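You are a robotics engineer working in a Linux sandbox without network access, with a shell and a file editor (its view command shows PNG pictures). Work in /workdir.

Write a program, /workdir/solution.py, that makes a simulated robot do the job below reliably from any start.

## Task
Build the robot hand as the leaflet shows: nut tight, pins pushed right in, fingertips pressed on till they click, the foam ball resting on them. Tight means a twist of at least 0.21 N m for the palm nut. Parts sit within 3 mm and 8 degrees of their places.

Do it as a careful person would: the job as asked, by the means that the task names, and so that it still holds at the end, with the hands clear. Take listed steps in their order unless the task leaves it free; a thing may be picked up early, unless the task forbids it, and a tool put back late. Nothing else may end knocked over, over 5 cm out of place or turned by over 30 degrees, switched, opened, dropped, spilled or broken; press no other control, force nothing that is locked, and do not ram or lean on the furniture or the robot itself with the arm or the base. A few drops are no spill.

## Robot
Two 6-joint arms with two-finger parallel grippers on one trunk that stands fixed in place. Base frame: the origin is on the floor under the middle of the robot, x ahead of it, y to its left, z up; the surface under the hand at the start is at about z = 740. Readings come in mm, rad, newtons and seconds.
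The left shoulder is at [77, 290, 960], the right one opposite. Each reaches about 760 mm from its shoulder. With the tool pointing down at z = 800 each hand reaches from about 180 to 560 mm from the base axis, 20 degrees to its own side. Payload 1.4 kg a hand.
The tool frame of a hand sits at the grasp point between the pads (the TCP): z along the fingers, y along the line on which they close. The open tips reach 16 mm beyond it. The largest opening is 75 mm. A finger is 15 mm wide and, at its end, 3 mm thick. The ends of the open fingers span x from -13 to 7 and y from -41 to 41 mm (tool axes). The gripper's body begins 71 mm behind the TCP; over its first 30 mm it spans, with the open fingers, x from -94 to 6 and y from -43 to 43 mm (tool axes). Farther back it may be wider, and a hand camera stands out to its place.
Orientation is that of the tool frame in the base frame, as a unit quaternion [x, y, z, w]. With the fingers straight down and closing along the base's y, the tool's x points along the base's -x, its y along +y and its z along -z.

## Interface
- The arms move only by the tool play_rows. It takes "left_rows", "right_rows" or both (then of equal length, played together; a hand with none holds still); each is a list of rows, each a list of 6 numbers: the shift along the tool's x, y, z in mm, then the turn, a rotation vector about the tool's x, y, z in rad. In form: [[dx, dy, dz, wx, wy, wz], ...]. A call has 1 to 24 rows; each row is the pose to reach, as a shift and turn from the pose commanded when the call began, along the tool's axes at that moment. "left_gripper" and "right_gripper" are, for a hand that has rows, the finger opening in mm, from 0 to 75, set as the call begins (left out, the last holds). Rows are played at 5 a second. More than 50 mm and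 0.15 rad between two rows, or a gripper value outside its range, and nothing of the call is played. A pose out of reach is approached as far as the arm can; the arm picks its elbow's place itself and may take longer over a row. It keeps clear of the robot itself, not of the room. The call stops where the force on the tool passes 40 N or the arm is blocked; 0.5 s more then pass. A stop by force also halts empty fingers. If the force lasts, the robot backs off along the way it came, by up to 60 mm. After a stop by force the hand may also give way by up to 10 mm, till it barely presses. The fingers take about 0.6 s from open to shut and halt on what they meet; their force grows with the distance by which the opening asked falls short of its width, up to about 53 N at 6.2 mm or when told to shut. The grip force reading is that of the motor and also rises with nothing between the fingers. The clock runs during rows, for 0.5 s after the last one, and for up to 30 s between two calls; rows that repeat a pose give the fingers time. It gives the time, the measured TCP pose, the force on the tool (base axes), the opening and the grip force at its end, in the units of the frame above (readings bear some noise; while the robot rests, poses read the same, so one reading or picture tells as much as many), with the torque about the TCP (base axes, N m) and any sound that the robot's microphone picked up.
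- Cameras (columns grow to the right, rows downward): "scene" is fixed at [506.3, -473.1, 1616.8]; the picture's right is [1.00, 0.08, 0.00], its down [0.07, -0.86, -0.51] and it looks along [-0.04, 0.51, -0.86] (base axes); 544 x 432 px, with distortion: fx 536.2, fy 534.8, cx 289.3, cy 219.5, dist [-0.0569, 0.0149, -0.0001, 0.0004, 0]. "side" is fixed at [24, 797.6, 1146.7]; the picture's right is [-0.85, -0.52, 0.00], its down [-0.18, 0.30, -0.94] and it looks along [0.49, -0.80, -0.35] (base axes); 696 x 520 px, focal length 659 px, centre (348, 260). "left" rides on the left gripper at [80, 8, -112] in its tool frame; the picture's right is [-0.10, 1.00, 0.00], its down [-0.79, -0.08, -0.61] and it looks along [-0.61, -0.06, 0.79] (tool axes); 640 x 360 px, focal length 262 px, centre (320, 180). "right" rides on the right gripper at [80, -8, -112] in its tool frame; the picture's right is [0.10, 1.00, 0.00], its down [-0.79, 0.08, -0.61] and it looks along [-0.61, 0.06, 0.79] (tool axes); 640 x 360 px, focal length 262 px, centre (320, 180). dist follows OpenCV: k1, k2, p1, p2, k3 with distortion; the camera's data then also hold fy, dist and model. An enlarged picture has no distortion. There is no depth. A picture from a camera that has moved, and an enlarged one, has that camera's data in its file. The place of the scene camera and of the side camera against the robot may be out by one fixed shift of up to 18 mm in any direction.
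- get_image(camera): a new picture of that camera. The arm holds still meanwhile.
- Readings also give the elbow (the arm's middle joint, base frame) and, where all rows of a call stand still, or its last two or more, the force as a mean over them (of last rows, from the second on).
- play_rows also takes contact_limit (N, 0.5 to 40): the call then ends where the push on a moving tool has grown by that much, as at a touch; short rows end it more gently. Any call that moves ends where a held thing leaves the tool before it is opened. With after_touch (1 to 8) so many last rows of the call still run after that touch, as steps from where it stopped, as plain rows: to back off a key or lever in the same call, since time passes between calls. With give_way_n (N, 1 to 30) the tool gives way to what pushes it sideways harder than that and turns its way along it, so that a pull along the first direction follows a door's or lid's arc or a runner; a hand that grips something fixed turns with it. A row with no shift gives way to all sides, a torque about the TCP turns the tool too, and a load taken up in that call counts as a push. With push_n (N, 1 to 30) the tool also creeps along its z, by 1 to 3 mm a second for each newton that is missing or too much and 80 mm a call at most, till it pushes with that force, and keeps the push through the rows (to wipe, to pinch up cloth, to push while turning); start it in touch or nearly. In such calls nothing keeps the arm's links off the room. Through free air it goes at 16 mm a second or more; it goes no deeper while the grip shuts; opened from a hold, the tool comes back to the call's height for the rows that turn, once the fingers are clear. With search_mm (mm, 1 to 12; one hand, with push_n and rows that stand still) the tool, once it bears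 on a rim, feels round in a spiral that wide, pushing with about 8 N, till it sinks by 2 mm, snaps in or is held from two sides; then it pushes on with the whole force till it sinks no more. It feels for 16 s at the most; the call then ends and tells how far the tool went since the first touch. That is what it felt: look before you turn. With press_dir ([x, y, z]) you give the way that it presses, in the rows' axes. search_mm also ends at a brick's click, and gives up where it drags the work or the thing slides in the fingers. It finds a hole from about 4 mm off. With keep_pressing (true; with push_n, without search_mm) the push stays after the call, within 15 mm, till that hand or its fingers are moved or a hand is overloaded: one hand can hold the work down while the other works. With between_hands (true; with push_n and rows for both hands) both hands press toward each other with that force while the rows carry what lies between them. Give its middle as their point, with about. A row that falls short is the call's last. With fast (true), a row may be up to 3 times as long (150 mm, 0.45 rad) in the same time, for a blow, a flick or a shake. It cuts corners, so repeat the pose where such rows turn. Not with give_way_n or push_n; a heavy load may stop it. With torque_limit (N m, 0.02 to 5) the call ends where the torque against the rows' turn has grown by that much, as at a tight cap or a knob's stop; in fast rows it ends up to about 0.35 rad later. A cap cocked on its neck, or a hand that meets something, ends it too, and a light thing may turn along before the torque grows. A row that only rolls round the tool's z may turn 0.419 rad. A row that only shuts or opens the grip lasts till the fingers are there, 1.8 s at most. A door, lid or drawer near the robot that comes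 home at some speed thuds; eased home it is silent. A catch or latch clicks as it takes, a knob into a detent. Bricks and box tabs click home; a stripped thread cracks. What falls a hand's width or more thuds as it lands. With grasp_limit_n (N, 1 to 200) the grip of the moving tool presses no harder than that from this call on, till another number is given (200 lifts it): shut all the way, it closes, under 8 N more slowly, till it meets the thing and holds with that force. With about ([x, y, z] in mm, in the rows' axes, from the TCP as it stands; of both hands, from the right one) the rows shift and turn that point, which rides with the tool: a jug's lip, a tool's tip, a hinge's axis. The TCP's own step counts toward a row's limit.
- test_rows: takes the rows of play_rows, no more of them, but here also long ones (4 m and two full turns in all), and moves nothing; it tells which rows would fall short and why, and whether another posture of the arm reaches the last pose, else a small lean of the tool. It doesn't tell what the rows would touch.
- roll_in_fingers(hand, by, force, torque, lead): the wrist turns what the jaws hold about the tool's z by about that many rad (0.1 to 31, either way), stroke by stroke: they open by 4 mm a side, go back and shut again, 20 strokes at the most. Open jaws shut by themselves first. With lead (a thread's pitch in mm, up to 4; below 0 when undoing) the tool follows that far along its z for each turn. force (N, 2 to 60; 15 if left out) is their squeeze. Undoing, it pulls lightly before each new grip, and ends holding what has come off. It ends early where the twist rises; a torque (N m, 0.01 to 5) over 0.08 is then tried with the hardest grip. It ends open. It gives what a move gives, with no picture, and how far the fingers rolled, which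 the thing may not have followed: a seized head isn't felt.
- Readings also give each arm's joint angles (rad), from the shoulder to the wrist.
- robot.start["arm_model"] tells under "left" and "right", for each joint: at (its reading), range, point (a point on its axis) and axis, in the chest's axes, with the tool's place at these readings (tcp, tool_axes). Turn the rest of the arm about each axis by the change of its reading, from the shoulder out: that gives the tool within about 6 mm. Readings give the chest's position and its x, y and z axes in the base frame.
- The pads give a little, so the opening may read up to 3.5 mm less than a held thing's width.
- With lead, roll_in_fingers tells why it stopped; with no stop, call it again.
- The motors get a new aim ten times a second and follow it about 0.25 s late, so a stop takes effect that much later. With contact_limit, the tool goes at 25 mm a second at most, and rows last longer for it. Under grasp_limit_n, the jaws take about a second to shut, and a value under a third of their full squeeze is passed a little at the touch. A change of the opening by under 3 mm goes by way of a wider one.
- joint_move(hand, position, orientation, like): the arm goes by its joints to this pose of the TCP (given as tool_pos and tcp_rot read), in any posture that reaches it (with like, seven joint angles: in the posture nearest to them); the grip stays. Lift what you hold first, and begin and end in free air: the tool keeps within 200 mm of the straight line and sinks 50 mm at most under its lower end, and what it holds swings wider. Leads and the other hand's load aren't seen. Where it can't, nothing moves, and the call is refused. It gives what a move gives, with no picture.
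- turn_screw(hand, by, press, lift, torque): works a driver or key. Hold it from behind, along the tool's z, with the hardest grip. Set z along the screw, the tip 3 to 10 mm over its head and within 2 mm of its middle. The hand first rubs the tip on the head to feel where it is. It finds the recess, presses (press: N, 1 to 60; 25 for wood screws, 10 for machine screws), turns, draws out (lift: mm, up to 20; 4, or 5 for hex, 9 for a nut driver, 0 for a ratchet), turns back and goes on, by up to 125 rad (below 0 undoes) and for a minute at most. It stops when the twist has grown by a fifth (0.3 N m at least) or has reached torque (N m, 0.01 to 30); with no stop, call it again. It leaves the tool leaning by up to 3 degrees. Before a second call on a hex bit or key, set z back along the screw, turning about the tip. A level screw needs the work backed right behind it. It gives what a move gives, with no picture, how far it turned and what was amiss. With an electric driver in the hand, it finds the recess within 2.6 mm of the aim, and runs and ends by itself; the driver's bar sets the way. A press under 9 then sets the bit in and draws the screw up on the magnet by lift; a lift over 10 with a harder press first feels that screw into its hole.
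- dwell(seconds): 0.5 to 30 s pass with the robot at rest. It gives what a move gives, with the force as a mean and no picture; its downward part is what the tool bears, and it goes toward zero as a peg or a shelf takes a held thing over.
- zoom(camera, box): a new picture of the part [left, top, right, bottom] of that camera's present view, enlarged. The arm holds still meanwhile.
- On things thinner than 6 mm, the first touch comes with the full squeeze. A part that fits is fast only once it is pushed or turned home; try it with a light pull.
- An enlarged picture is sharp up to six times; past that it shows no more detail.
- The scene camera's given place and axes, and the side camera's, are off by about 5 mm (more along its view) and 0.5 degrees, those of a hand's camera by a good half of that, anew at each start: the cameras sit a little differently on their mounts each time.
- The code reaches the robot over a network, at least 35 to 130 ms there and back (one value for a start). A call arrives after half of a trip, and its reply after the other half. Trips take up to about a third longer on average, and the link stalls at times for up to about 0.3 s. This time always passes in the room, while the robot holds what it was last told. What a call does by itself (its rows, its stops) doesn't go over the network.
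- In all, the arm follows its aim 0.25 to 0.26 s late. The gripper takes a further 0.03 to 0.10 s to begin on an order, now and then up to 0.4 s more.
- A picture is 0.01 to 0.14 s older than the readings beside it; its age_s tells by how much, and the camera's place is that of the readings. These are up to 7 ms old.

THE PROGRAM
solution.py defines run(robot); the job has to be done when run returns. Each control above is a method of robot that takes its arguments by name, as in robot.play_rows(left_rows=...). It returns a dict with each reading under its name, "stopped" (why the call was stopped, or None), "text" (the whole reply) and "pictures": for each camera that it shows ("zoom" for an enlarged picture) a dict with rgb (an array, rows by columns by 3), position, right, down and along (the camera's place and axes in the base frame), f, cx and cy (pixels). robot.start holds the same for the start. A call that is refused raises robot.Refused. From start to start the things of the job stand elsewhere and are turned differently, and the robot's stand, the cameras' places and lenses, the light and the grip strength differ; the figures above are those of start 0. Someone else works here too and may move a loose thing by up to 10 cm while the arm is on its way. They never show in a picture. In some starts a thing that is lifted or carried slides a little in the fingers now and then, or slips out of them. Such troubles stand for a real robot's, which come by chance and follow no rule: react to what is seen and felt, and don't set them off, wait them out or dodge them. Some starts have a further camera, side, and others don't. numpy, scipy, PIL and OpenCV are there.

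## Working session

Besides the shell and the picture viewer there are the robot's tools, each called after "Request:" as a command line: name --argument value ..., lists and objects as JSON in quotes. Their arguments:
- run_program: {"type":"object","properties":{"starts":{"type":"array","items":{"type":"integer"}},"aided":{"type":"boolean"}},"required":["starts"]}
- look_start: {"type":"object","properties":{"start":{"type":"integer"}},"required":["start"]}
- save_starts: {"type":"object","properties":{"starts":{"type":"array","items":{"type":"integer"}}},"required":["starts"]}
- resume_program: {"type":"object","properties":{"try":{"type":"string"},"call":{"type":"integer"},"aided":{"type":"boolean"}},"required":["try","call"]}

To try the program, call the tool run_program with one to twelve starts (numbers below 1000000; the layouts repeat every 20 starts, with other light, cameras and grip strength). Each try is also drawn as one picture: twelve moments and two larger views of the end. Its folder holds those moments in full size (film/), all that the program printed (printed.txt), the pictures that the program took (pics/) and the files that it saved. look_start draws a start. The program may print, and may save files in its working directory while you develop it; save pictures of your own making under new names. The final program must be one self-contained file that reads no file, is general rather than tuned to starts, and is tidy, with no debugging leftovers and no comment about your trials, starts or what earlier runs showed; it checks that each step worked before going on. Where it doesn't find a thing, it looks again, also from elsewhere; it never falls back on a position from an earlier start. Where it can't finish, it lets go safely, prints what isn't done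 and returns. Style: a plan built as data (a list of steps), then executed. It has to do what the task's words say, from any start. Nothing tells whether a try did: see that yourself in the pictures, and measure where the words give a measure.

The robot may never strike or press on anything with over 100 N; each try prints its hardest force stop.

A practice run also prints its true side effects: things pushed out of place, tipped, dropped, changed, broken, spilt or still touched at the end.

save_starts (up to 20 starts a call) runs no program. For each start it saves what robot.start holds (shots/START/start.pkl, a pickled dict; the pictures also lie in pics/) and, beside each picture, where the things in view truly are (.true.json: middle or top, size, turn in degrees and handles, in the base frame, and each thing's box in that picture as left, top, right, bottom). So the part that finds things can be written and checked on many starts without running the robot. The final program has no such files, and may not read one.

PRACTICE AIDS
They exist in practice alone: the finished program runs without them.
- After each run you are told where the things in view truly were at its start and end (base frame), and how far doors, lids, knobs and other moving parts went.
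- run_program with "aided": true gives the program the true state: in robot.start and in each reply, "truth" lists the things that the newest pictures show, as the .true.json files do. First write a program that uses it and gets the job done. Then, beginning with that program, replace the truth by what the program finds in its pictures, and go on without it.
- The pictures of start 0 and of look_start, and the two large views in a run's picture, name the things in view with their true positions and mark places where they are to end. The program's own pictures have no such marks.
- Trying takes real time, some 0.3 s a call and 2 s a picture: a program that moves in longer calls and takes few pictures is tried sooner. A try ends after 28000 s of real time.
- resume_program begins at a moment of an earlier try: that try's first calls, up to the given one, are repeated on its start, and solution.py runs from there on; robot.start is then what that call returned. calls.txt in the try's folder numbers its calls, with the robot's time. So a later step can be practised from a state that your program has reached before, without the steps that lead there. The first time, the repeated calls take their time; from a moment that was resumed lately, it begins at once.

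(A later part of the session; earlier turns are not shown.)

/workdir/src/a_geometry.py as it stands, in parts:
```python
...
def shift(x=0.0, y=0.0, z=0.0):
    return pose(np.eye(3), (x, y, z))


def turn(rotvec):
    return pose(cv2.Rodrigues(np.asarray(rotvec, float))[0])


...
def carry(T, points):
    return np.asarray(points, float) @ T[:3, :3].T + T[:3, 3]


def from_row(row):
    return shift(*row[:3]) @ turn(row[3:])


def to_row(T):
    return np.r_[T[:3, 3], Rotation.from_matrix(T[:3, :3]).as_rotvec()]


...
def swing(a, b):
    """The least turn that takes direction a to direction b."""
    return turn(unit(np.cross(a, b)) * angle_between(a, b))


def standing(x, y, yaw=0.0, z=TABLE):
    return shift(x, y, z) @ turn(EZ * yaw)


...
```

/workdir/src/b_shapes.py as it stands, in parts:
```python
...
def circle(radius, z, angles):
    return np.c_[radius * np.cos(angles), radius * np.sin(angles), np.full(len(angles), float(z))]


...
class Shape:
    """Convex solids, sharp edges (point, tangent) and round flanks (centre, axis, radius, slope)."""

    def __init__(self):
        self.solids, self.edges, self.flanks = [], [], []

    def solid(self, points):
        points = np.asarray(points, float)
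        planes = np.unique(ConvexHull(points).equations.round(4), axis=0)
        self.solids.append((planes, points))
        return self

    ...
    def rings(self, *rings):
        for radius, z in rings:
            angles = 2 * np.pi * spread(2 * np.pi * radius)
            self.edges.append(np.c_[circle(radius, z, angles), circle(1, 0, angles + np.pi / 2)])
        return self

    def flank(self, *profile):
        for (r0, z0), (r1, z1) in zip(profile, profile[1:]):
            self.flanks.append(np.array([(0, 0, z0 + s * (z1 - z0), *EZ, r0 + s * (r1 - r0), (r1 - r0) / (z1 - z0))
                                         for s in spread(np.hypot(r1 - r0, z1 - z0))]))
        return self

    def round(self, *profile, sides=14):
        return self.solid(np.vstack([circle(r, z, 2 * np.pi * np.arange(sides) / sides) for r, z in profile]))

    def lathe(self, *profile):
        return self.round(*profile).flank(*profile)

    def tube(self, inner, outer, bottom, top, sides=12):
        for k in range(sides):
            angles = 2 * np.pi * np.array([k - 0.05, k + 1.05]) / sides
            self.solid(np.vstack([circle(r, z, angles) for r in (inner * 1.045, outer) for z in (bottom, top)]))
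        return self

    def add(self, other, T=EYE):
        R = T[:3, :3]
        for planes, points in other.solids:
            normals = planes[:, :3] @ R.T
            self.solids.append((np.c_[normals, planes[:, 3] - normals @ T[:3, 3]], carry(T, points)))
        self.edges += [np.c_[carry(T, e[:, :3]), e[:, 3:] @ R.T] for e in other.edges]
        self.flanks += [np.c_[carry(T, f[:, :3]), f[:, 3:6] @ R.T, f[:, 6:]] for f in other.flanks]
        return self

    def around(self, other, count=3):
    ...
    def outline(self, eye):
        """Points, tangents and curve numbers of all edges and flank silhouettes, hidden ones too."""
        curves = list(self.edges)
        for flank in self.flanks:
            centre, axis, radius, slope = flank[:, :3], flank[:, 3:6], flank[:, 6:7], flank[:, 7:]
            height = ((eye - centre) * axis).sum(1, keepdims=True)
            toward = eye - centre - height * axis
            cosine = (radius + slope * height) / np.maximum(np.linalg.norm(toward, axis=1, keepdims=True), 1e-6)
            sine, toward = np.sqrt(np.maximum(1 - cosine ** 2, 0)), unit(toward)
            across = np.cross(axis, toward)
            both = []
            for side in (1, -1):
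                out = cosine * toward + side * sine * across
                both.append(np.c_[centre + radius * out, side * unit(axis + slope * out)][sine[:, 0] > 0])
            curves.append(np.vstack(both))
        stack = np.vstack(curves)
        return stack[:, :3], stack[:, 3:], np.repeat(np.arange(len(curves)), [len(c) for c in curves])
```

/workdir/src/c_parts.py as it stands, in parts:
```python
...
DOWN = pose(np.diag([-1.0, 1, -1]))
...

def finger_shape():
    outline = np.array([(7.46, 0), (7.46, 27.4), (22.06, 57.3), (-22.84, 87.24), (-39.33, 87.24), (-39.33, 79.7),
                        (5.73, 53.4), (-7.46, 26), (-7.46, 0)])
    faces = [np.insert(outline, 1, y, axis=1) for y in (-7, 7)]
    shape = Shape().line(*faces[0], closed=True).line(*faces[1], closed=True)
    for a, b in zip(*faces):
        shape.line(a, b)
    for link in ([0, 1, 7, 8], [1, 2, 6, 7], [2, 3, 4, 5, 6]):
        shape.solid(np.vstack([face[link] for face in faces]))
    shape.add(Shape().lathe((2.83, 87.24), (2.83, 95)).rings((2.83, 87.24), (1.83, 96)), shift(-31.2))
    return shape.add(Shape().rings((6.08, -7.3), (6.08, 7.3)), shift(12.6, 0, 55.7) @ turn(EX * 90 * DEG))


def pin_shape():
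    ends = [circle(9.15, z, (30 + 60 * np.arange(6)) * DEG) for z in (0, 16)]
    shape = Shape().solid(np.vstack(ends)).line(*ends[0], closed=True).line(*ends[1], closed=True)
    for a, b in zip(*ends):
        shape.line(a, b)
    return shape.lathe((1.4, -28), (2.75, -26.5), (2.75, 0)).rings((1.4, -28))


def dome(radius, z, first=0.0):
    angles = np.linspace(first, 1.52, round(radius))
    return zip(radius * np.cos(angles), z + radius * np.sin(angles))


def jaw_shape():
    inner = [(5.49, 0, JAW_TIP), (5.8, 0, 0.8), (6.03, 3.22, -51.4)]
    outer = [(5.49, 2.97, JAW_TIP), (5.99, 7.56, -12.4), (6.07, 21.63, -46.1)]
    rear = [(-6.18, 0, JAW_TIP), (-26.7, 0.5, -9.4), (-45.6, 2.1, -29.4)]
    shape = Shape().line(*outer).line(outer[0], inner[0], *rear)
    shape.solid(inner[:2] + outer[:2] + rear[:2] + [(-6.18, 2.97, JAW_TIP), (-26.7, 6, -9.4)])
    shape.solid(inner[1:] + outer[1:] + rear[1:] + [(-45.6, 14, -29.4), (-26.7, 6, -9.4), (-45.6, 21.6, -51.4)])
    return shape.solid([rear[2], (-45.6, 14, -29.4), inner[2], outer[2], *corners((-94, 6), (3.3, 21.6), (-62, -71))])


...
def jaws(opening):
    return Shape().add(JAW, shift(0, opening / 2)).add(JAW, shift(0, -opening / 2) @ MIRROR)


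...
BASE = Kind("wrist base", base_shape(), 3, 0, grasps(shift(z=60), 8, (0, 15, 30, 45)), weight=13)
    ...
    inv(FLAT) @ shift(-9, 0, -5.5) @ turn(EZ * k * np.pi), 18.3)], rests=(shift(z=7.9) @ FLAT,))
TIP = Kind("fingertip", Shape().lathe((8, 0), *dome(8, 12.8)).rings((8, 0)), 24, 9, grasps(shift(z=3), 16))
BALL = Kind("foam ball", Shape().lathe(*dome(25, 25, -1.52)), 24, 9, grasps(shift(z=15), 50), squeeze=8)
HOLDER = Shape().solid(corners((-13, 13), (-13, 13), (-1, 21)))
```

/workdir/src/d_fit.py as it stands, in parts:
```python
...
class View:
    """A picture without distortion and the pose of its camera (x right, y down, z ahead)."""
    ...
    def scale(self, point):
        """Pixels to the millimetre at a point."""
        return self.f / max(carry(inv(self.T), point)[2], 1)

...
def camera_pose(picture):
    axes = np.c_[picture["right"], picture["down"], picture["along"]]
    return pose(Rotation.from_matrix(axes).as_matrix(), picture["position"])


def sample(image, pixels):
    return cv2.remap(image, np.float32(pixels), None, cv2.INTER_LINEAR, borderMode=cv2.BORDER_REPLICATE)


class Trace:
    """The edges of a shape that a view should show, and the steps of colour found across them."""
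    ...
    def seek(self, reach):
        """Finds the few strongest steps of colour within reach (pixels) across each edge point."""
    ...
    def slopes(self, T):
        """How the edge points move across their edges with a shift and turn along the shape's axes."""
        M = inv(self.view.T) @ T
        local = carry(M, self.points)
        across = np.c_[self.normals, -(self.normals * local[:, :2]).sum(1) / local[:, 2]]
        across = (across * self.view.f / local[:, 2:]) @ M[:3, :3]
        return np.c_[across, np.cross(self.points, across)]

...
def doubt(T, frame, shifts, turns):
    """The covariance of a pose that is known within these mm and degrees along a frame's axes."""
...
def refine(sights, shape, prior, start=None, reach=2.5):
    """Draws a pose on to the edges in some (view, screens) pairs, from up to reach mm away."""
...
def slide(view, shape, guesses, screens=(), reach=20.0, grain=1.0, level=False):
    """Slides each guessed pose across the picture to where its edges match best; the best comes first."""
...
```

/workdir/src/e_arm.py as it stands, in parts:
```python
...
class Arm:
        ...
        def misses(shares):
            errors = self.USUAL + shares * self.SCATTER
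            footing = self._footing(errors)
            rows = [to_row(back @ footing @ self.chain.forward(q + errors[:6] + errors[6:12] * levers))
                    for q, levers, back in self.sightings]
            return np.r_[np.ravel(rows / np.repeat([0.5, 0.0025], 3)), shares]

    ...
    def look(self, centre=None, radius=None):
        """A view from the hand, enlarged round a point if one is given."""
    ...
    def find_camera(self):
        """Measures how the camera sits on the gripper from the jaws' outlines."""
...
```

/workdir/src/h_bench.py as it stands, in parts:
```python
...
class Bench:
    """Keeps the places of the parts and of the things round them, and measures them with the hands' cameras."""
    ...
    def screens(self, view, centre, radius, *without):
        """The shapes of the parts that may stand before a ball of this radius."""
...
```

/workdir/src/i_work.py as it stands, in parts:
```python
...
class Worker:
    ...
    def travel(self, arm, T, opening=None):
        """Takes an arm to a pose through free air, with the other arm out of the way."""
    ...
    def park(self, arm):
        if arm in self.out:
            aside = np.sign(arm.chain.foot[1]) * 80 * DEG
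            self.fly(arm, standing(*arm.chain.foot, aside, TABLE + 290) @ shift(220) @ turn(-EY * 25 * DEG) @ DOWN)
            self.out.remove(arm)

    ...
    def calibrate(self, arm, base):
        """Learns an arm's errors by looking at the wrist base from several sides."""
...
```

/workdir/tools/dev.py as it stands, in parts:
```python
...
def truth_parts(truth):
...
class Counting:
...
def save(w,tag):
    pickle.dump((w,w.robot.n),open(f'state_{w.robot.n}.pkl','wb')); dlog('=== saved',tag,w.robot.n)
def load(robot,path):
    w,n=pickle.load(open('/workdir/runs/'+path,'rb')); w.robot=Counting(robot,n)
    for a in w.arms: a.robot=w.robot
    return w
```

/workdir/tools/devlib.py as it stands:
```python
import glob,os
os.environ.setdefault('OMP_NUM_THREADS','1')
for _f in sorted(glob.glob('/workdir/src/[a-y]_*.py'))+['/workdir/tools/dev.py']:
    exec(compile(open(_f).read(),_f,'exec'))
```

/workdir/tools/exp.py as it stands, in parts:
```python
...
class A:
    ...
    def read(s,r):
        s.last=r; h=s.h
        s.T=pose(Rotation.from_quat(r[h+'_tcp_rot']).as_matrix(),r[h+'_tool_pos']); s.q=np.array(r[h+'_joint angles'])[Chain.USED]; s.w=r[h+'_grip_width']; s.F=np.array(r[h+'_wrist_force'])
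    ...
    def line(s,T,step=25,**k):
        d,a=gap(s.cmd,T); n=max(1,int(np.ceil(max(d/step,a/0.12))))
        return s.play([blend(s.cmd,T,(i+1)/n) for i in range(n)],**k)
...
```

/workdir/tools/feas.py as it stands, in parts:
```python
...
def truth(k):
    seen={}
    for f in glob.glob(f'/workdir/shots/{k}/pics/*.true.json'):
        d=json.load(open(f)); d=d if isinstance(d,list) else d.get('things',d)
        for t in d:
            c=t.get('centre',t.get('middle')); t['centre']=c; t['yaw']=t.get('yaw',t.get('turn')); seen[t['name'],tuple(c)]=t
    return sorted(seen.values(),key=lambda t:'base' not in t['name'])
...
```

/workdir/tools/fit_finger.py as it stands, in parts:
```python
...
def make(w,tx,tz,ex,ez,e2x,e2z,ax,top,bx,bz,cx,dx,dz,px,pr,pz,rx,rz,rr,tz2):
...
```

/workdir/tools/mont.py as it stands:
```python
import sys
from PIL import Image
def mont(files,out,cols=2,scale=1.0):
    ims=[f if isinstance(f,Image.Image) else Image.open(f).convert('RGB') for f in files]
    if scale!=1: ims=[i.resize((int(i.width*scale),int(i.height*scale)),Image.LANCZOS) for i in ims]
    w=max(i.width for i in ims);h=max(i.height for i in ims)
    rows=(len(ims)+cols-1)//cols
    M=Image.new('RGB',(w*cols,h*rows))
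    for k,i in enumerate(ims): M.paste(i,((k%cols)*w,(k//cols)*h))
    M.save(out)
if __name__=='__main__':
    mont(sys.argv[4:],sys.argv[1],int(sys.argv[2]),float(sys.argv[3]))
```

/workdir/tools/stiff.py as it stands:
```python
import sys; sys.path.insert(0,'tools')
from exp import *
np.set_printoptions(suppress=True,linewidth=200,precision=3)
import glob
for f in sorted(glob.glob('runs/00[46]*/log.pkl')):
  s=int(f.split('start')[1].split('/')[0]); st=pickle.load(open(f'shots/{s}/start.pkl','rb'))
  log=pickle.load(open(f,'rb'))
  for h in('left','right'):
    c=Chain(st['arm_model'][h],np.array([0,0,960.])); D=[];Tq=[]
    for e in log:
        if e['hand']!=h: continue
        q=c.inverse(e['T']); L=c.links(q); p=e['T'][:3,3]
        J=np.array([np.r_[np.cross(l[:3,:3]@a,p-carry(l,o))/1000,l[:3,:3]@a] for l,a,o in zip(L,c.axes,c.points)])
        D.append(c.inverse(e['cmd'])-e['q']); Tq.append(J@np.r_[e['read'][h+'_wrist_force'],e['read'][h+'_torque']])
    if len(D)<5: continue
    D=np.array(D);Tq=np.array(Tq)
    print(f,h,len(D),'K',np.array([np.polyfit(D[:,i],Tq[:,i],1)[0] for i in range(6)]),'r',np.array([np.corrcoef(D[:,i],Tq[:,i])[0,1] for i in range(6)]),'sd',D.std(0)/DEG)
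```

View /workdir/v/a.png

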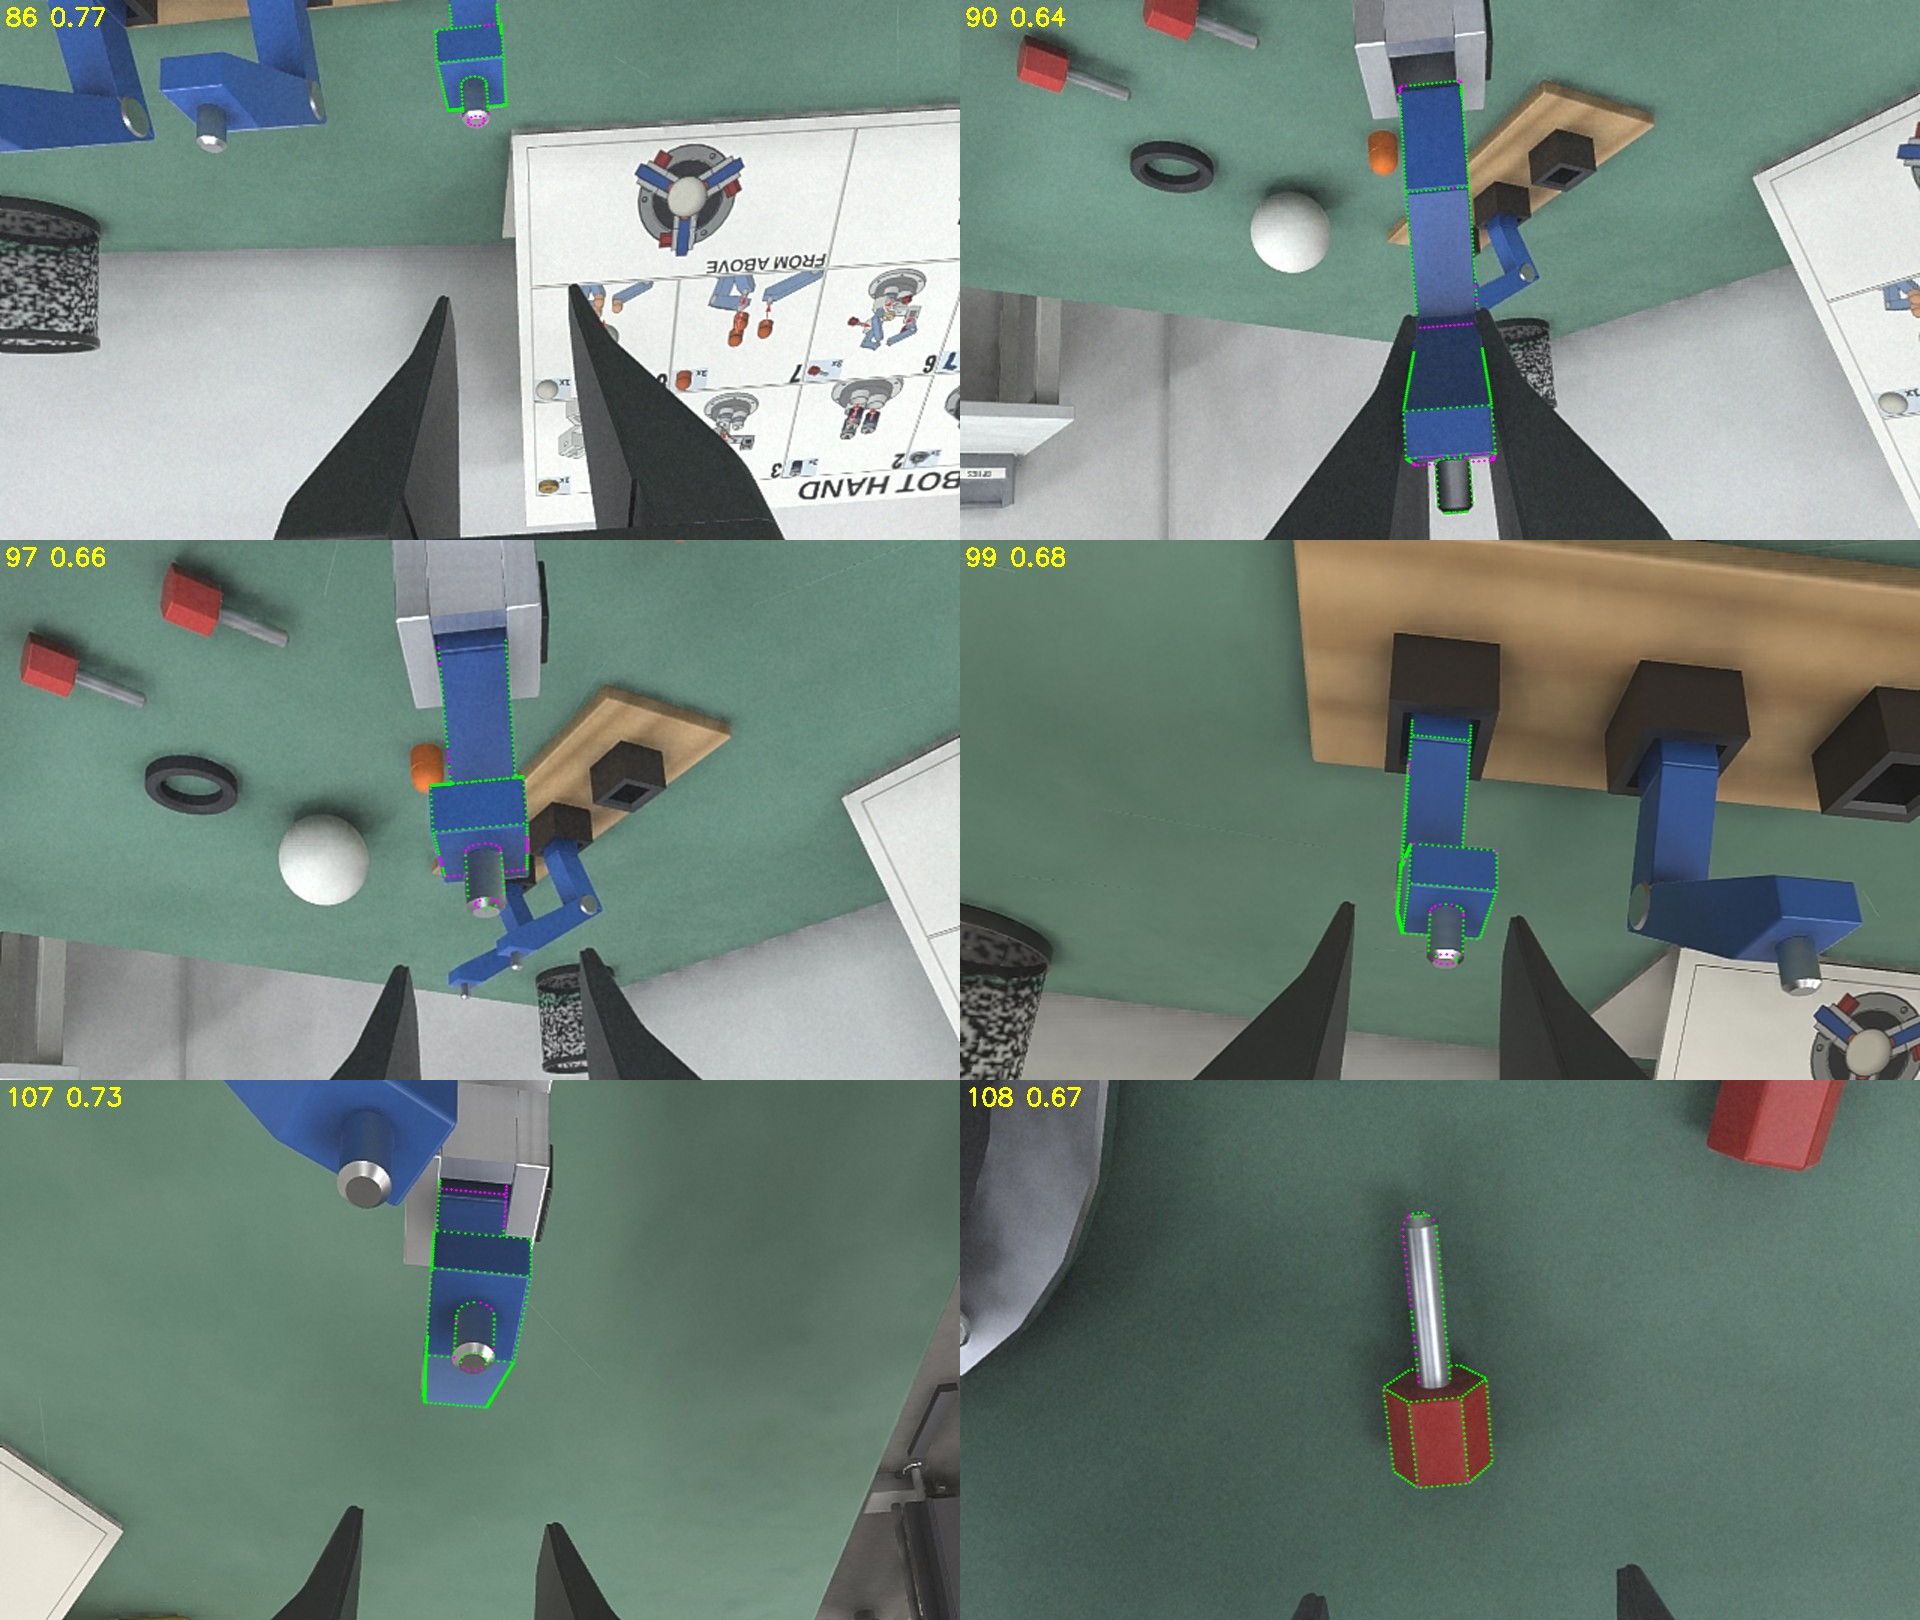

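```bash
cd /workdir; cat runs/012_start4/pics/277_zoom.json; echo; rm tools/exp.py tools/fit_*.py tools/kin*.py tools/stiff.py
cat > tools/model_fit.py <<'EOF'
import sys,pickle,json,glob; sys.path.insert(0,'/workdir/tools')
import devlib
from feas import *
from mont import mont
def loadpic(path):
    p=json.load(open(path+'.json')); p={k:(np.array(v) if isinstance(v,list) else v) for k,v in p.items()}; p['rgb']=np.array(Image.open(path+'.png').convert('RGB')); return p
def run_views(run):
    """calibrated hand views of a run: (call, arm, path, camera pose)"""
    w,_=pickle.load(open(sorted(glob.glob(f'/workdir/runs/{run}/state_*.pkl'))[0],'rb')); out=[]
    calls={int(l.split()[0].strip('.:')):l for l in open(f'/workdir/runs/{run}/calls.txt') if l.split() and l.split()[0].strip('.:').isdigit()}
    for f in sorted(glob.glob(f'/workdir/runs/{run}/pics/*_zoom.json')):
        n=int(os.path.basename(f)[:3]); p=json.load(open(f)); C=camera_pose(p)
        arm=w.arms['right' in calls[n]]; arm.read=C@inv(from_row(np.median(arm.mounts[:9],axis=0)))
        out.append((n,arm,f[:-5],arm.T@arm.camera))
    return w,out
def draw(view,items,up=2,crop=True,screens=(),most=2000):
    im=cv2.resize(view.rgb,None,fx=up,fy=up,interpolation=cv2.INTER_CUBIC); allp=[]
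    for shape,T in items:
        tr=Trace(view,shape,T,screens,most=most)
        if len(tr.points)==0: continue
        tr.seek(4); m,t=tr.misses(T,max(1,0.3*view.scale(T[:3,3])))
        for p,tt in zip(tr.pixels,t):
            cv2.circle(im,tuple(np.round(((p+.5)*up-.5)*16).astype(int).tolist()),14,(0,255,0) if tt>.3 else (255,0,255),-1,cv2.LINE_AA,4)
        allp.append(tr.pixels)
    if crop and allp:
        a=np.vstack(allp)*up; lo=np.maximum(a.min(0)-20,0).astype(int); hi=(a.max(0)+20).astype(int); im=im[lo[1]:hi[1],lo[0]:hi[0]]
    return Image.fromarray(im)
def bundle(make,P,obs,free,iters=4,reach=2.5,sig=1.0):
    """obs: list of [view,T,prior Fit,screens]"""
    orig=devlib.spread
    for it in range(iters):
        rec=[]
        def r1(l): a=orig(l); rec.append(a); return a
        devlib.spread=r1; sh=make(**P); alt=[]
        for k in free:
            q=iter(rec); devlib.spread=lambda l:next(q); alt.append(make(**{**P,k:P[k]+0.01}))
        devlib.spread=orig
        H=np.eye(len(free))/sig**2; g=np.zeros(len(free)); sc=[]; upd=[]
        rr=reach*(1 if it<iters/3 else .5 if it<2*iters/3 else .3)
        for o in obs:
            v,T,prior,scr=o; W=np.linalg.inv(prior.doubt)
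            tr=Trace(v,sh,T,scr,most=900); s=v.scale(T[:3,3]); tr.seek(max(3,rr*s)); blur=max(1,rr*s*.4); m,t=tr.misses(T,blur); J=tr.slopes(T); eye=carry(inv(T),v.T[:3,3]); sc.append(t.mean())
            K=[]; n0=len(sh.outline(eye)[0])
            for a in alt:
                pts=a.outline(eye)[0]
                K.append(((pts[tr.kept]-tr.points)*J[:,:3]).sum(1)/0.01 if len(pts)==n0 else np.zeros(len(m)))
            K=np.array(K).T; w=(t/(blur*1.2)**2)[:,None]
            A=J.T@(J*w)+W; B=J.T@(K*w); Ai=np.linalg.inv(A); b=J.T@(m*w[:,0])+W@to_row(inv(T)@prior.T)
            H+=K.T@(K*w)-B.T@Ai@B; g+=K.T@(m*w[:,0])-B.T@Ai@b; upd.append((Ai,B,b))
        d=np.linalg.solve(H,g)
        for k,x in zip(free,d): P[k]+=x
        for o,(Ai,B,b) in zip(obs,upd): o[1]=o[1]@from_row(Ai@(b-B@d))
    sd=np.sqrt(np.diag(np.linalg.inv(H)))
    print(' '.join(f'{k}={P[k]:.2f}({s:.2f})' for k,s in zip(free,sd))); print('score',np.mean(sc).round(3),len(sc))
    return make(**P)
def collect(kind,least=0.55,scale=1.5,runs=(4,9,14,16),count=60,zs=1.0):
    obs=[]
    for k in runs:
        w,vs=run_views(f'012_start{k}'); b=Bench(); b.parts=truth_parts(truth(k))
        for n,arm,path,C in vs:
            p=json.load(open(path+'.json')); v=None
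            for part in b.parts:
                if part.kind is not kind: continue
                x,y,d=carry(inv(C),part.centre)
                if d<50 or d>300 or p['f']/d<scale or not(0<p['cx']+p['f']*x/d<640 and 0<p['cy']+p['f']*y/d<360): continue
                v=v or View(loadpic(path),C); scr=b.screens(v,part.centre,kind.radius,part)+[Shape().add(jaws(o),C@inv(arm.camera)) for o in (15,36)]
                prior=Fit(part.T,doubt(part.T,shift(*part.centre),(3,3,zs),(.7,.7,3)))
                st=slide(v,kind.shape,[part.T],scr,8,.7,level=True)
                if not st: continue
                f=refine([(v,scr)],kind.shape,prior,st[0])
                if f.score>least and f.count>count: obs.append([v,f.T,prior,scr])
    return obs
EOF
head -5 runs/012_start4/calls.txt | cut -c1-200
cat > tools/fit2.py <<'EOF'
from model_fit import *
def pin(R,h,r,L,c,tr,h0):
    ends=[circle(R,z,(30+60*np.arange(6))*DEG) for z in(h0,h)]
    s=Shape().solid(np.vstack(ends)).line(*ends[0],closed=True).line(*ends[1],closed=True)
    for a,b in zip(*ends): s.line(a,b)
    return s.lathe((tr,-L),(r,-L+c),(r,0)).rings((tr,-L),(r,-L+c))
obs=collect(PIN,.5); P=dict(R=9.15,h=16,r=2.75,L=28,c=1.5,tr=1.4,h0=0)
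sh=bundle(pin,P,obs,[k for k in P if k!='h0'],15,1.5); print([round(o[1][2,3]-TABLE,1) for o in obs])
obs.sort(key=lambda o:-o[0].scale(o[1][:3,3])); ims=[draw(o[0],[(sh,o[1])],up=8/o[0].scale(o[1][:3,3]),screens=o[3]) for o in obs[:4]]
def tip(r,z,h,c):
    a=np.linspace(0,1.52,8)
    return Shape().lathe((r,c),*zip(r*np.cos(a),z+(h-z)*np.sin(a))).rings((r,c))
obs=collect(TIP,.5,count=30); P=dict(r=8,z=12.8,h=20.8,c=0)
sh=bundle(tip,P,obs,['r','z','h'],9,1.5); print([round(o[1][2,3]-TABLE,1) for o in obs])
obs.sort(key=lambda o:-o[0].scale(o[1][:3,3])); ims+=[draw(o[0],[(sh,o[1])],up=8/o[0].scale(o[1][:3,3]),screens=o[3]) for o in obs[:4]]
mont(ims,'v/a.png',4)
EOF
python tools/fit2.py
```

```text
{"position": [287.3, 190.8, 962.6], "right": [0.7397, 0.6704, -0.0592], "down": [0.1296, -0.0555, 0.99], "along": [0.6604, -0.7399, -0.1279], "f": 369.4, "cx": 313.6, "cy": 254.1, "age_s": 0.027}
1 0.8 s play_rows
2 0.8 s zoom
3 1.9 s play_rows
4 1.9 s zoom
5 2.9 s play_rowsTraceback (most recent call last):
  File "/workdir/tools/fit2.py", line 7, in <module>
    obs=collect(PIN,.5); P=dict(R=9.15,h=16,r=2.75,L=28,c=1.5,tr=1.4,h0=0)
  File "/workdir/tools/model_fit.py", line 59, in collect
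    w,vs=run_views(f'012_start{k}'); b=Bench(); b.parts=truth_parts(truth(k))
         ~~~~~~~~~^^^^^^^^^^^^^^^^^
  File "/workdir/tools/model_fit.py", line 13, in run_views
    arm=w.arms['right' in calls[n]]; arm.read=C@inv(from_row(np.median(arm.mounts[:9],axis=0)))
                          ~~~~~^^^
KeyError: 373
```

```bash
cd /workdir; tail -4 runs/012_start4/calls.txt; wc -l runs/012_*/calls.txt; grep -c zoom runs/012_start4/calls.txt; ls runs/012_start4/pics/*zoom.png | wc -l; grep -n zoom runs/012_start4/calls.txt | head -12 | tr '\n' ' ';  ls runs/012_start4/pics | grep zoom.png | head -12| tr '\n' ' '
```

```text
369 558.4 s play_rows
370 559.2 s play_rows
371 560.0 s play_rows
372 560.1 s zoom
  356 runs/012_start14/calls.txt
  317 runs/012_start16/calls.txt
  372 runs/012_start4/calls.txt
  341 runs/012_start9/calls.txt
 1386 total
71
71
2:2 0.8 s zoom 4:4 1.9 s zoom 6:6 3.0 s zoom 8:8 3.9 s zoom 10:10 5.0 s zoom 12:12 6.0 s zoom 15:15 13.0 s zoom 17:17 16.8 s zoom 19:19 20.2 s zoom 21:21 23.1 s zoom 23:23 26.1 s zoom 25:25 29.4 s zoom 002_zoom.png 004_zoom.png 006_zoom.png 008_zoom.png 010_zoom.png 013_zoom.png 017_zoom.png 019_zoom.png 022_zoom.png 024_zoom.png 027_zoom.png 029_zoom.png 
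```

```bash
cd /workdir; python - <<'EOF'
s=open('tools/model_fit.py').read()
a=s.index("    calls={"); b=s.index("        out.append((n,arm")
s=s[:a]+'''    times=[float(l.split()[1]) for l in open(f'/workdir/runs/{run}/calls.txt') if 'zoom' in l]
    fits=[(float(l.split()[2][2:]),l.split()[3]) for l in open(f'/workdir/runs/{run}/dev.txt') if l.startswith('  fit')]
    for n,(f,t) in enumerate(zip(sorted(glob.glob(f'/workdir/runs/{run}/pics/*_zoom.json')),times)):
        if n<6: continue
        p=json.load(open(f)); C=camera_pose(p)
        arm=w.arms[min(fits,key=lambda x:abs(x[0]-t))[1]=='r']; arm.read=C@inv(from_row(np.median(arm.mounts[:9],axis=0)))
'''+s[b:]
open('tools/model_fit.py','w').write(s)
EOF
python tools/fit2.py
```

```text
R=9.06(0.01) h=15.67(0.02) r=2.38(0.01) L=26.18(0.03) c=0.04(0.03) tr=2.28(0.05)
score 0.702 96
[np.float64(7.2), np.float64(6.9), np.float64(7.3), np.float64(7.4), np.float64(8.0), np.float64(8.1), np.float64(8.3), np.float64(7.3), np.float64(7.8), np.float64(7.8), np.float64(7.7), np.float64(7.8), np.float64(7.8), np.float64(8.0), np.float64(7.5), np.float64(7.9), np.float64(8.4), np.float64(7.7), np.float64(7.9), np.float64(7.6), np.float64(7.4), np.float64(7.5), np.float64(7.4), np.float64(7.5), np.float64(7.6), np.float64(7.6), np.float64(7.7), np.float64(6.2), np.float64(7.2), np.float64(7.6), np.float64(7.6), np.float64(7.5), np.float64(7.8), np.float64(8.0), np.float64(8.1), np.float64(8.4), np.float64(8.3), np.float64(8.5), np.float64(8.2), np.float64(7.8), np.float64(8.1), np.float64(7.9), np.float64(8.1), np.float64(8.0), np.float64(7.7), np.float64(8.5), np.float64(8.0), np.float64(8.6), np.float64(8.0), np.float64(8.2), np.float64(7.2), np.float64(7.1), np.float64(8.0), np.float64(8.1), np.float64(7.6), np.float64(7.9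), np.float64(7.7), np.float64(7.6), np.float64(7.8), np.float64(7.3), np.float64(8.0), np.float64(8.0), np.float64(7.6), np.float64(8.0), np.float64(8.1), np.float64(7.7), np.float64(7.8), np.float64(8.8), np.float64(8.2), np.float64(7.7), np.float64(7.9), np.float64(8.0), np.float64(8.1), np.float64(7.0), np.float64(7.9), np.float64(7.9), np.float64(6.9), np.float64(7.9), np.float64(7.0), np.float64(8.0), np.float64(8.0), np.float64(8.0), np.float64(8.1), np.float64(7.9), np.float64(7.5), np.float64(7.8), np.float64(7.8), np.float64(8.5), np.float64(8.5), np.float64(8.8), np.float64(8.4), np.float64(9.0), np.float64(8.5), np.float64(9.1), np.float64(8.4), np.float64(8.8)]
r=7.97(0.02) z=12.10(0.22) h=20.45(0.14)
score 0.923 45
[np.float64(-0.1), np.float64(-0.1), np.float64(0.1), np.float64(-0.2), np.float64(-0.3), np.float64(0.1), np.float64(0.1), np.float64(0.0), np.float64(-0.1), np.float64(0.2), np.float64(0.1), np.float64(0.1), np.float64(-0.2), np.float64(-0.2), np.float64(-0.2), np.float64(-0.4), np.float64(-0.0), np.float64(0.1), np.float64(-0.1), np.float64(-0.1), np.float64(-0.2), np.float64(0.7), np.float64(-0.6), np.float64(-0.7), np.float64(-0.0), np.float64(-0.2), np.float64(-0.1), np.float64(-0.2), np.float64(0.2), np.float64(-0.1), np.float64(-0.1), np.float64(-0.4), np.float64(-0.2), np.float64(-0.2), np.float64(-0.2), np.float64(-0.0), np.float64(0.3), np.float64(0.4), np.float64(0.4), np.float64(0.4), np.float64(0.5), np.float64(0.4), np.float64(0.3), np.float64(-0.1), np.float64(0.1)]
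```

View /workdir/v/a.png

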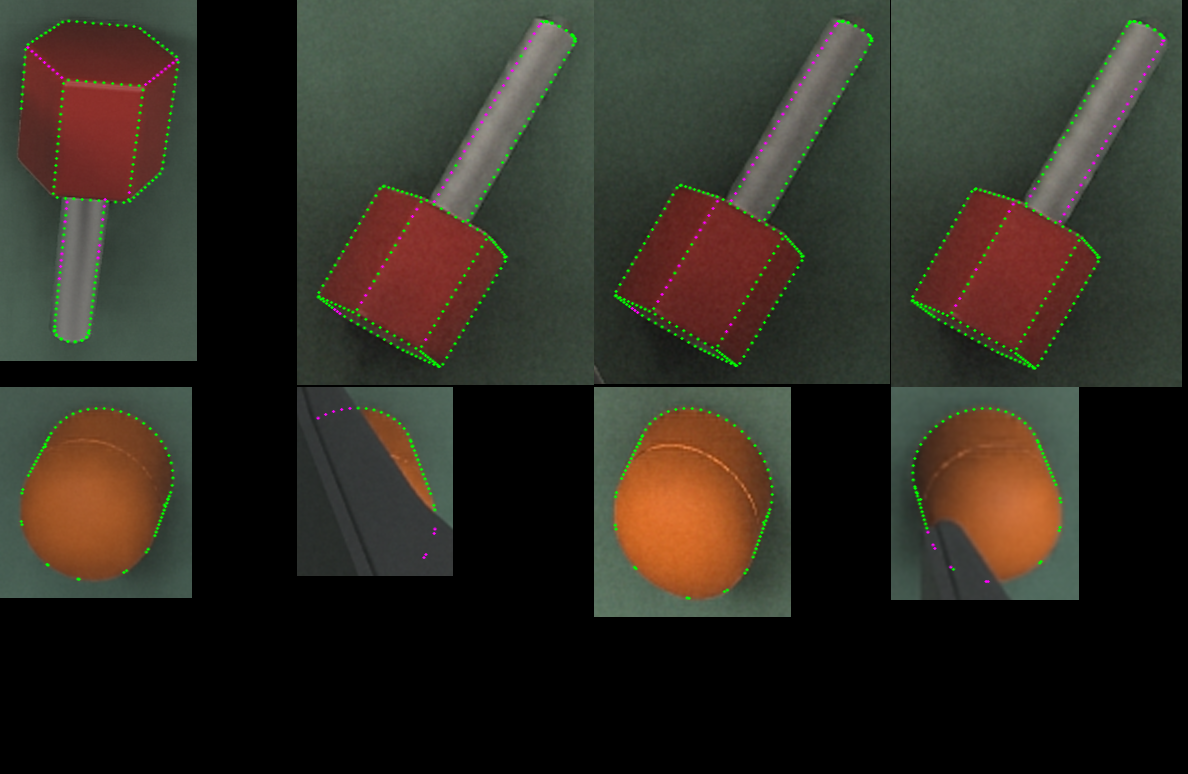

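```bash
cd /workdir; python - <<'EOF'
s=open('src/b_shapes.py').read()
s=s.replace('''"""Convex solids, sharp edges (point, tangent) and round flanks (centre, axis, radius, slope)."""''','''"""Convex solids, edges (point, tangent), flanks (centre, axis, radius, slope) and globes (centre, radius)."""''')
s=s.replace("self.solids, self.edges, self.flanks = [], [], []","self.solids, self.edges, self.flanks, self.globes = [], [], [], []")
s=s.replace('''    def tube(self''','''    def globe(self, radius, z):
        self.globes.append((EZ * z, radius))
        angles = np.linspace(-1.4, 1.4, 7)
        return self.round(*zip(radius * np.cos(angles), z + radius * np.sin(angles)))

    def tube(self''')
s=s.replace('''for f in other.flanks]
''','''for f in other.flanks]
        self.globes += [(carry(T, centre), radius) for centre, radius in other.globes]
''')
s=s.replace('''        stack = np.vstack(curves)
''','''        for centre, radius in self.globes:
            rise = radius ** 2 / max(np.linalg.norm(eye - centre), radius + 1)
            rim = Shape().rings((np.sqrt(radius ** 2 - rise ** 2), rise))
            curves += Shape().add(rim, shift(*centre) @ swing(EZ, eye - centre)).edges
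        stack = np.vstack(curves)
''')
s=s.replace("all edges and flank silhouettes","all edges and silhouettes")
open('src/b_shapes.py','w').write(s)
EOF
cat > tools/fit2.py <<'EOF'
from model_fit import *
ims=[]
def show(obs,sh,n=2,up=6):
    print(np.array([o[1][2,3]-TABLE for o in obs]).std().round(2),np.array([o[1][2,3]-TABLE for o in obs]).mean().round(2))
    obs.sort(key=lambda o:-o[0].scale(o[1][:3,3])); ims.extend(draw(o[0],[(sh,o[1])],up=up/o[0].scale(o[1][:3,3]),screens=o[3]) for o in obs[:2*n:2])
def tip(r,z): return Shape().lathe((r,0),(r,z)).globe(r,z).rings((r,0))
obs=collect(TIP,.7,count=30); show(obs,bundle(tip,dict(r=8,z=12.8),obs,['r','z'],9,1.5),1)
def ball(r): return Shape().globe(r,25)
obs=collect(BALL,.6,count=30,scale=1); show(obs,bundle(ball,dict(r=25),obs,['r'],6,1.5),1)
def finger(w,tx,tz,ex,ez,ax,top,bx,bz,dx,dz,px,pr,pz,rx,rz,rr,tz2,tr,pc):
    outline=np.array([(tx,0),(tx,tz),(ex,ez),(ax,top),(bx,top),(bx,bz),(dx,dz),(-tx,tz2),(-tx,0)])
    faces=[np.insert(outline,1,y,axis=1) for y in(-w,w)]
    s=Shape().line(*faces[0],closed=True).line(*faces[1],closed=True)
    for a,b in zip(*faces): s.line(a,b)
    for link in([0,1,7,8],[1,2,6,7],[2,3,4,5,6]): s.solid(np.vstack([f[link] for f in faces]))
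    s.add(Shape().lathe((pr,top),(pr,pc),(tr,pz)).rings((pr,top),(pr,pc),(tr,pz)),shift(px))
    return s.add(Shape().rings((rr,-w-.3),(rr,w+.3)),shift(rx,0,rz)@turn(EX*np.pi/2))
P=dict(w=7,tx=7.46,tz=25,ex=22,ez=55,ax=-22.8,top=85,bx=-39.3,bz=77.5,dx=5.7,dz=51.2,px=-31.2,pr=2.9,pz=95,rx=12.6,rz=53.5,rr=6,tz2=24,tr=1.9,pc=94)
obs=collect(FINGER,.5,count=120,zs=3)
for o in obs: o[2]=Fit(o[2].T,doubt(o[2].T,o[2].T@shift(z=10),(3,3,1),(2,1.5,3))); o[1]=o[1]@shift(z=2.2)
show(obs,bundle(finger,P,obs,list(P),18,2.5),8)
print(np.mean([rd(inv(o[2].T)@o[1]) for o in obs],0))
mont(ims,'v/a.png',5)
EOF
python tools/fit2.py
```

```text
r=7.99(0.02) z=12.21(0.07)
score 0.922 43
0.24 0.02
r=24.81(0.14)
score 0.856 1
0.0 -0.22
w=7.05(0.02) tx=6.78(0.08) tz=24.44(0.42) ex=22.85(0.16) ez=53.46(0.23) ax=-21.52(0.21) top=83.75(0.17) bx=-37.54(0.23) bz=75.92(0.19) dx=6.38(0.14) dz=49.55(0.22) px=-29.25(0.24) pr=2.99(0.02) pz=93.10(0.16) rx=12.89(0.13) rz=51.74(0.22) rr=6.10(0.04) tz2=23.28(0.27) tr=2.00(0.03) pc=92.04(0.16)
score 0.742 36
0.74 8.25
[ 0.3 -0.8  0.   0.  -1.1 -0.2]
```

View /workdir/v/a.png

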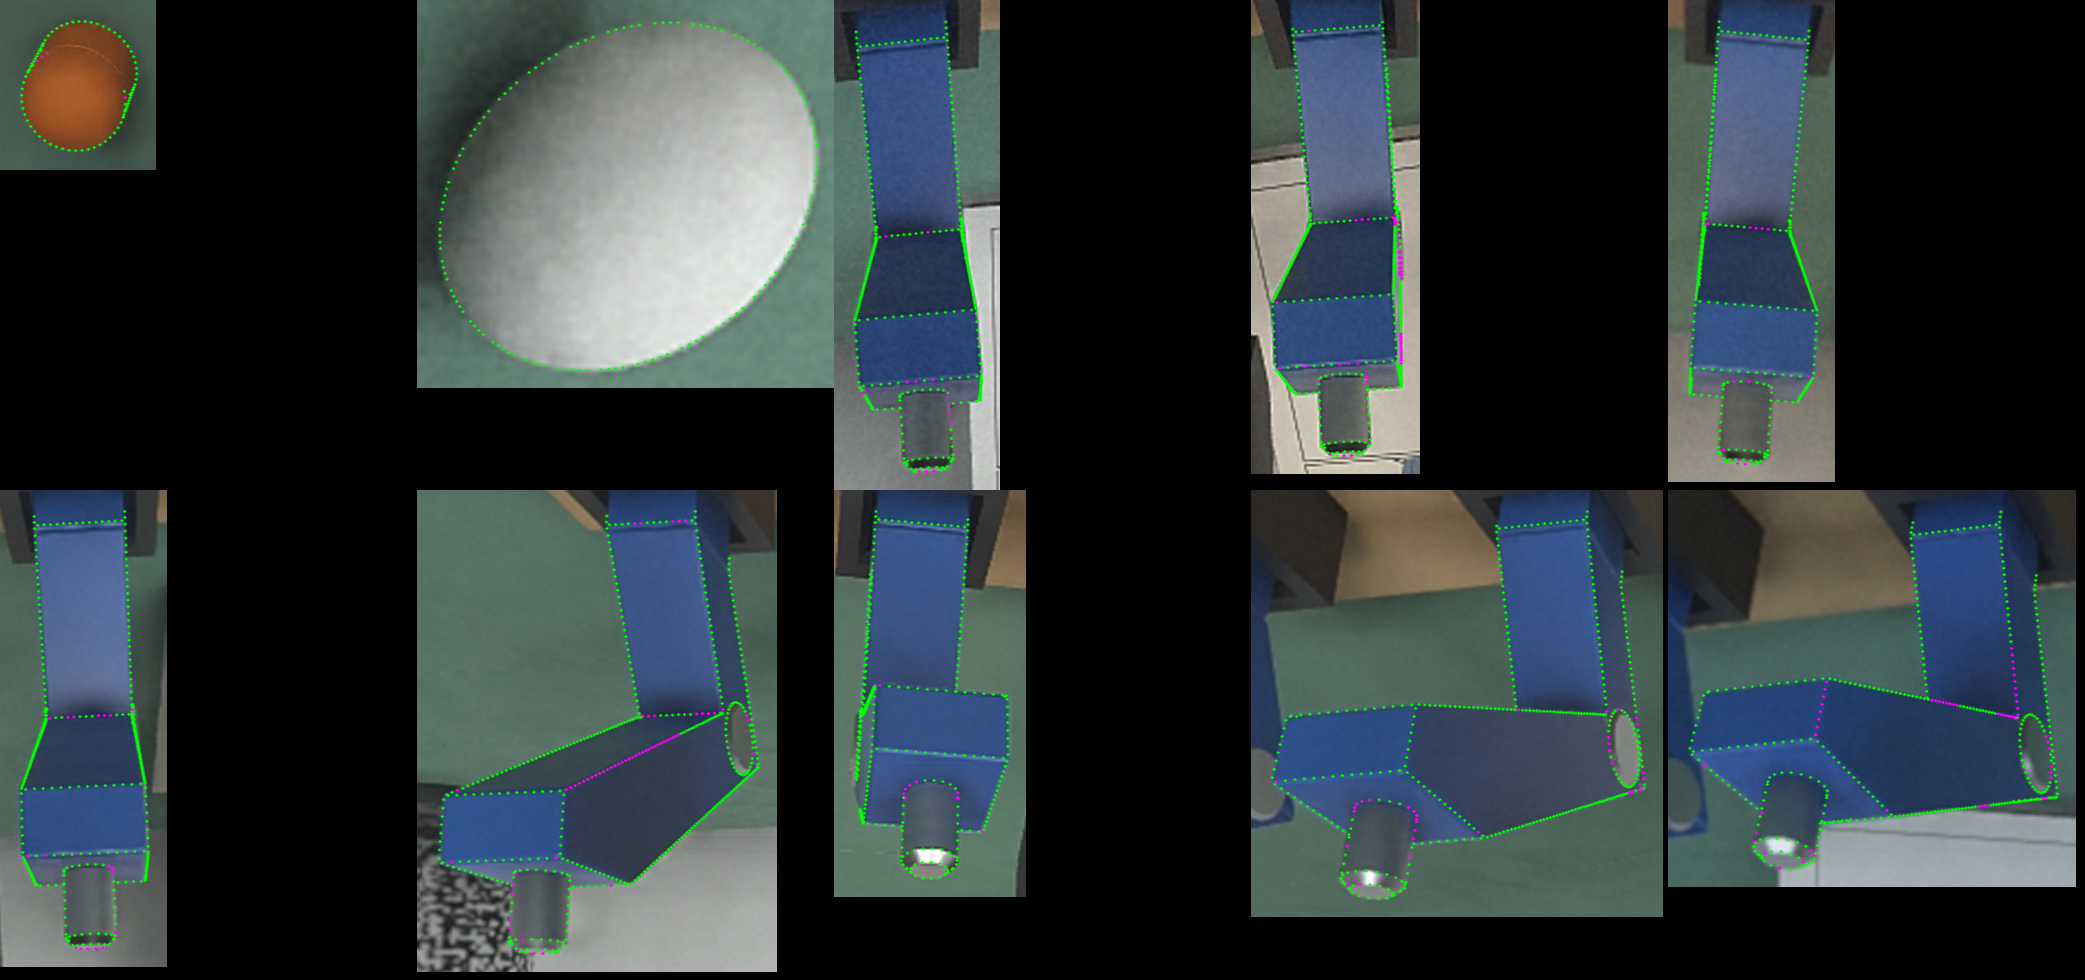

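```bash
cd /workdir; python - <<'EOF'
s=open('src/c_parts.py').read()
a=s.index("def finger_shape"); b=s.index("def jaw_shape")
s=s[:a]+'''def finger_shape():
    outline = np.array([(7, 0), (7, 25.4), (22.85, 54.5), (-21.5, 84.75), (-37.5, 84.75), (-37.5, 76.9),
                        (6.4, 50.55), (-7, 24.3), (-7, 0)])
    faces = [np.insert(outline, 1, y, axis=1) for y in (-7.03, 7.03)]
    shape = Shape().line(*faces[0], closed=True).line(*faces[1], closed=True)
    for a, b in zip(*faces):
        shape.line(a, b)
    for link in ([0, 1, 7, 8], [1, 2, 6, 7], [2, 3, 4, 5, 6]):
        shape.solid(np.vstack([face[link] for face in faces]))
    shape.add(Shape().lathe((3, 0), (3, 8.3), (2, 9.3)).rings((3, 0), (3, 8.3), (2, 9.3)), shift(-29.25, 0, 84.75))
    return shape.add(Shape().rings((6.1, -7.3), (6.1, 7.3)), shift(12.9, 0, 52.7) @ turn(EX * 90 * DEG))


def pin_shape():
    ends = [circle(9.06, z, (30 + 60 * np.arange(6)) * DEG) for z in (0.15, 15.82)]
    shape = Shape().solid(np.vstack(ends)).line(*ends[0], closed=True).line(*ends[1], closed=True)
    for a, b in zip(*ends):
        shape.line(a, b)
    return shape.round((1.5, -28), (3, -26), (3, 0)).flank((2.8, -26), (2.8, 0)).rings((2.5, -26.1))


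'''+s[b:]
s=s.replace('Shape().lathe((8, 0), *dome(8, 12.8)).rings((8, 0))','Shape().lathe((8, 0), (8, 12.3)).globe(8, 12.3).rings((8, 0))')
s=s.replace('Shape().lathe(*dome(25, 25, -1.52))','Shape().globe(24.9, 25)')
open('src/c_parts.py','w').write(s)
s=open('src/d_fit.py').read()
s=s.replace('''def sample(''','''def mosaic(robot, camera, count):
    """A camera's whole picture, count times as fine, pieced together from enlarged ones."""
    whole = robot.start["pictures"][camera]
    height, width = whole["rgb"].shape[:2]
    lens = {key: count * whole[key] for key in ("f", "cx", "cy")}
    rgb = np.zeros((count * height, count * width, 3), np.uint8)
    size = np.array([width, height]) * 1.06 / count
    for cell in np.ndindex(count, count):
        corner = ((width, height) - size) * cell / (count - 1)
        tile = robot.zoom(camera=camera, box=[int(v) for v in (*corner, *(corner + size))])["pictures"]["zoom"]
        k = lens["f"] / tile["f"]
        u, v = (lens[key] - 0.5 - k * (tile[key] - 0.5) for key in ("cx", "cy"))
        cv2.warpAffine(np.uint8(tile["rgb"]), np.array([[k, 0, u], [0, k, v]]), rgb.shape[1::-1], rgb,
                       borderMode=cv2.BORDER_TRANSPARENT)
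    return {**tile, **lens, "rgb": rgb}


def sample(''')
open('src/d_fit.py','w').write(s)
EOF
cat > solution.py <<'EOF'
import sys; sys.path.insert(0,'/workdir/tools')
from put import *
def run(robot):
    robot=Counting(robot); w=Worker(robot); b=w.bench; b.parts=truth_parts(robot.start['truth']); L,R=w.arms; data=[]
    def keep(tag,p,T=None,**k):
        data.append(dict(tag=tag,pic={a:p[a] for a in('f','cx','cy','position','right','down','along')},T=T,**k)); Image.fromarray(np.uint8(p['rgb'])).save(f'sv_{len(data)-1}.png')
    L.find_camera(); R.find_camera(); w.park(L); w.park(R)
    keep('scene',mosaic(robot,'scene',3))
    robot.get_image(camera='scene'); base=[p for p in b.parts+truth_parts(robot.truth) if p.kind is BASE][0]
    b.parts=[base]+[p for p in b.parts if p.kind is not BASE]
    for arm in (R,L):
        w.calibrate(arm,base); s=np.sign(arm.chain.foot[1])
        for h in (-60,-20,20):
            T=standing(*arm.chain.foot,s*h*DEG,TABLE+260)@shift(270)@DOWN
            w.travel(arm,T,75); v=arm.look(); p=mosaic(robot,arm.side,2); keep(arm.side,p,v.T,tool=arm.T)
    pickle.dump(data,open('sv.pkl','wb')); save(w,'end'); print(len(L.sightings),len(R.sightings))
EOF
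```

```text
(no output)
```

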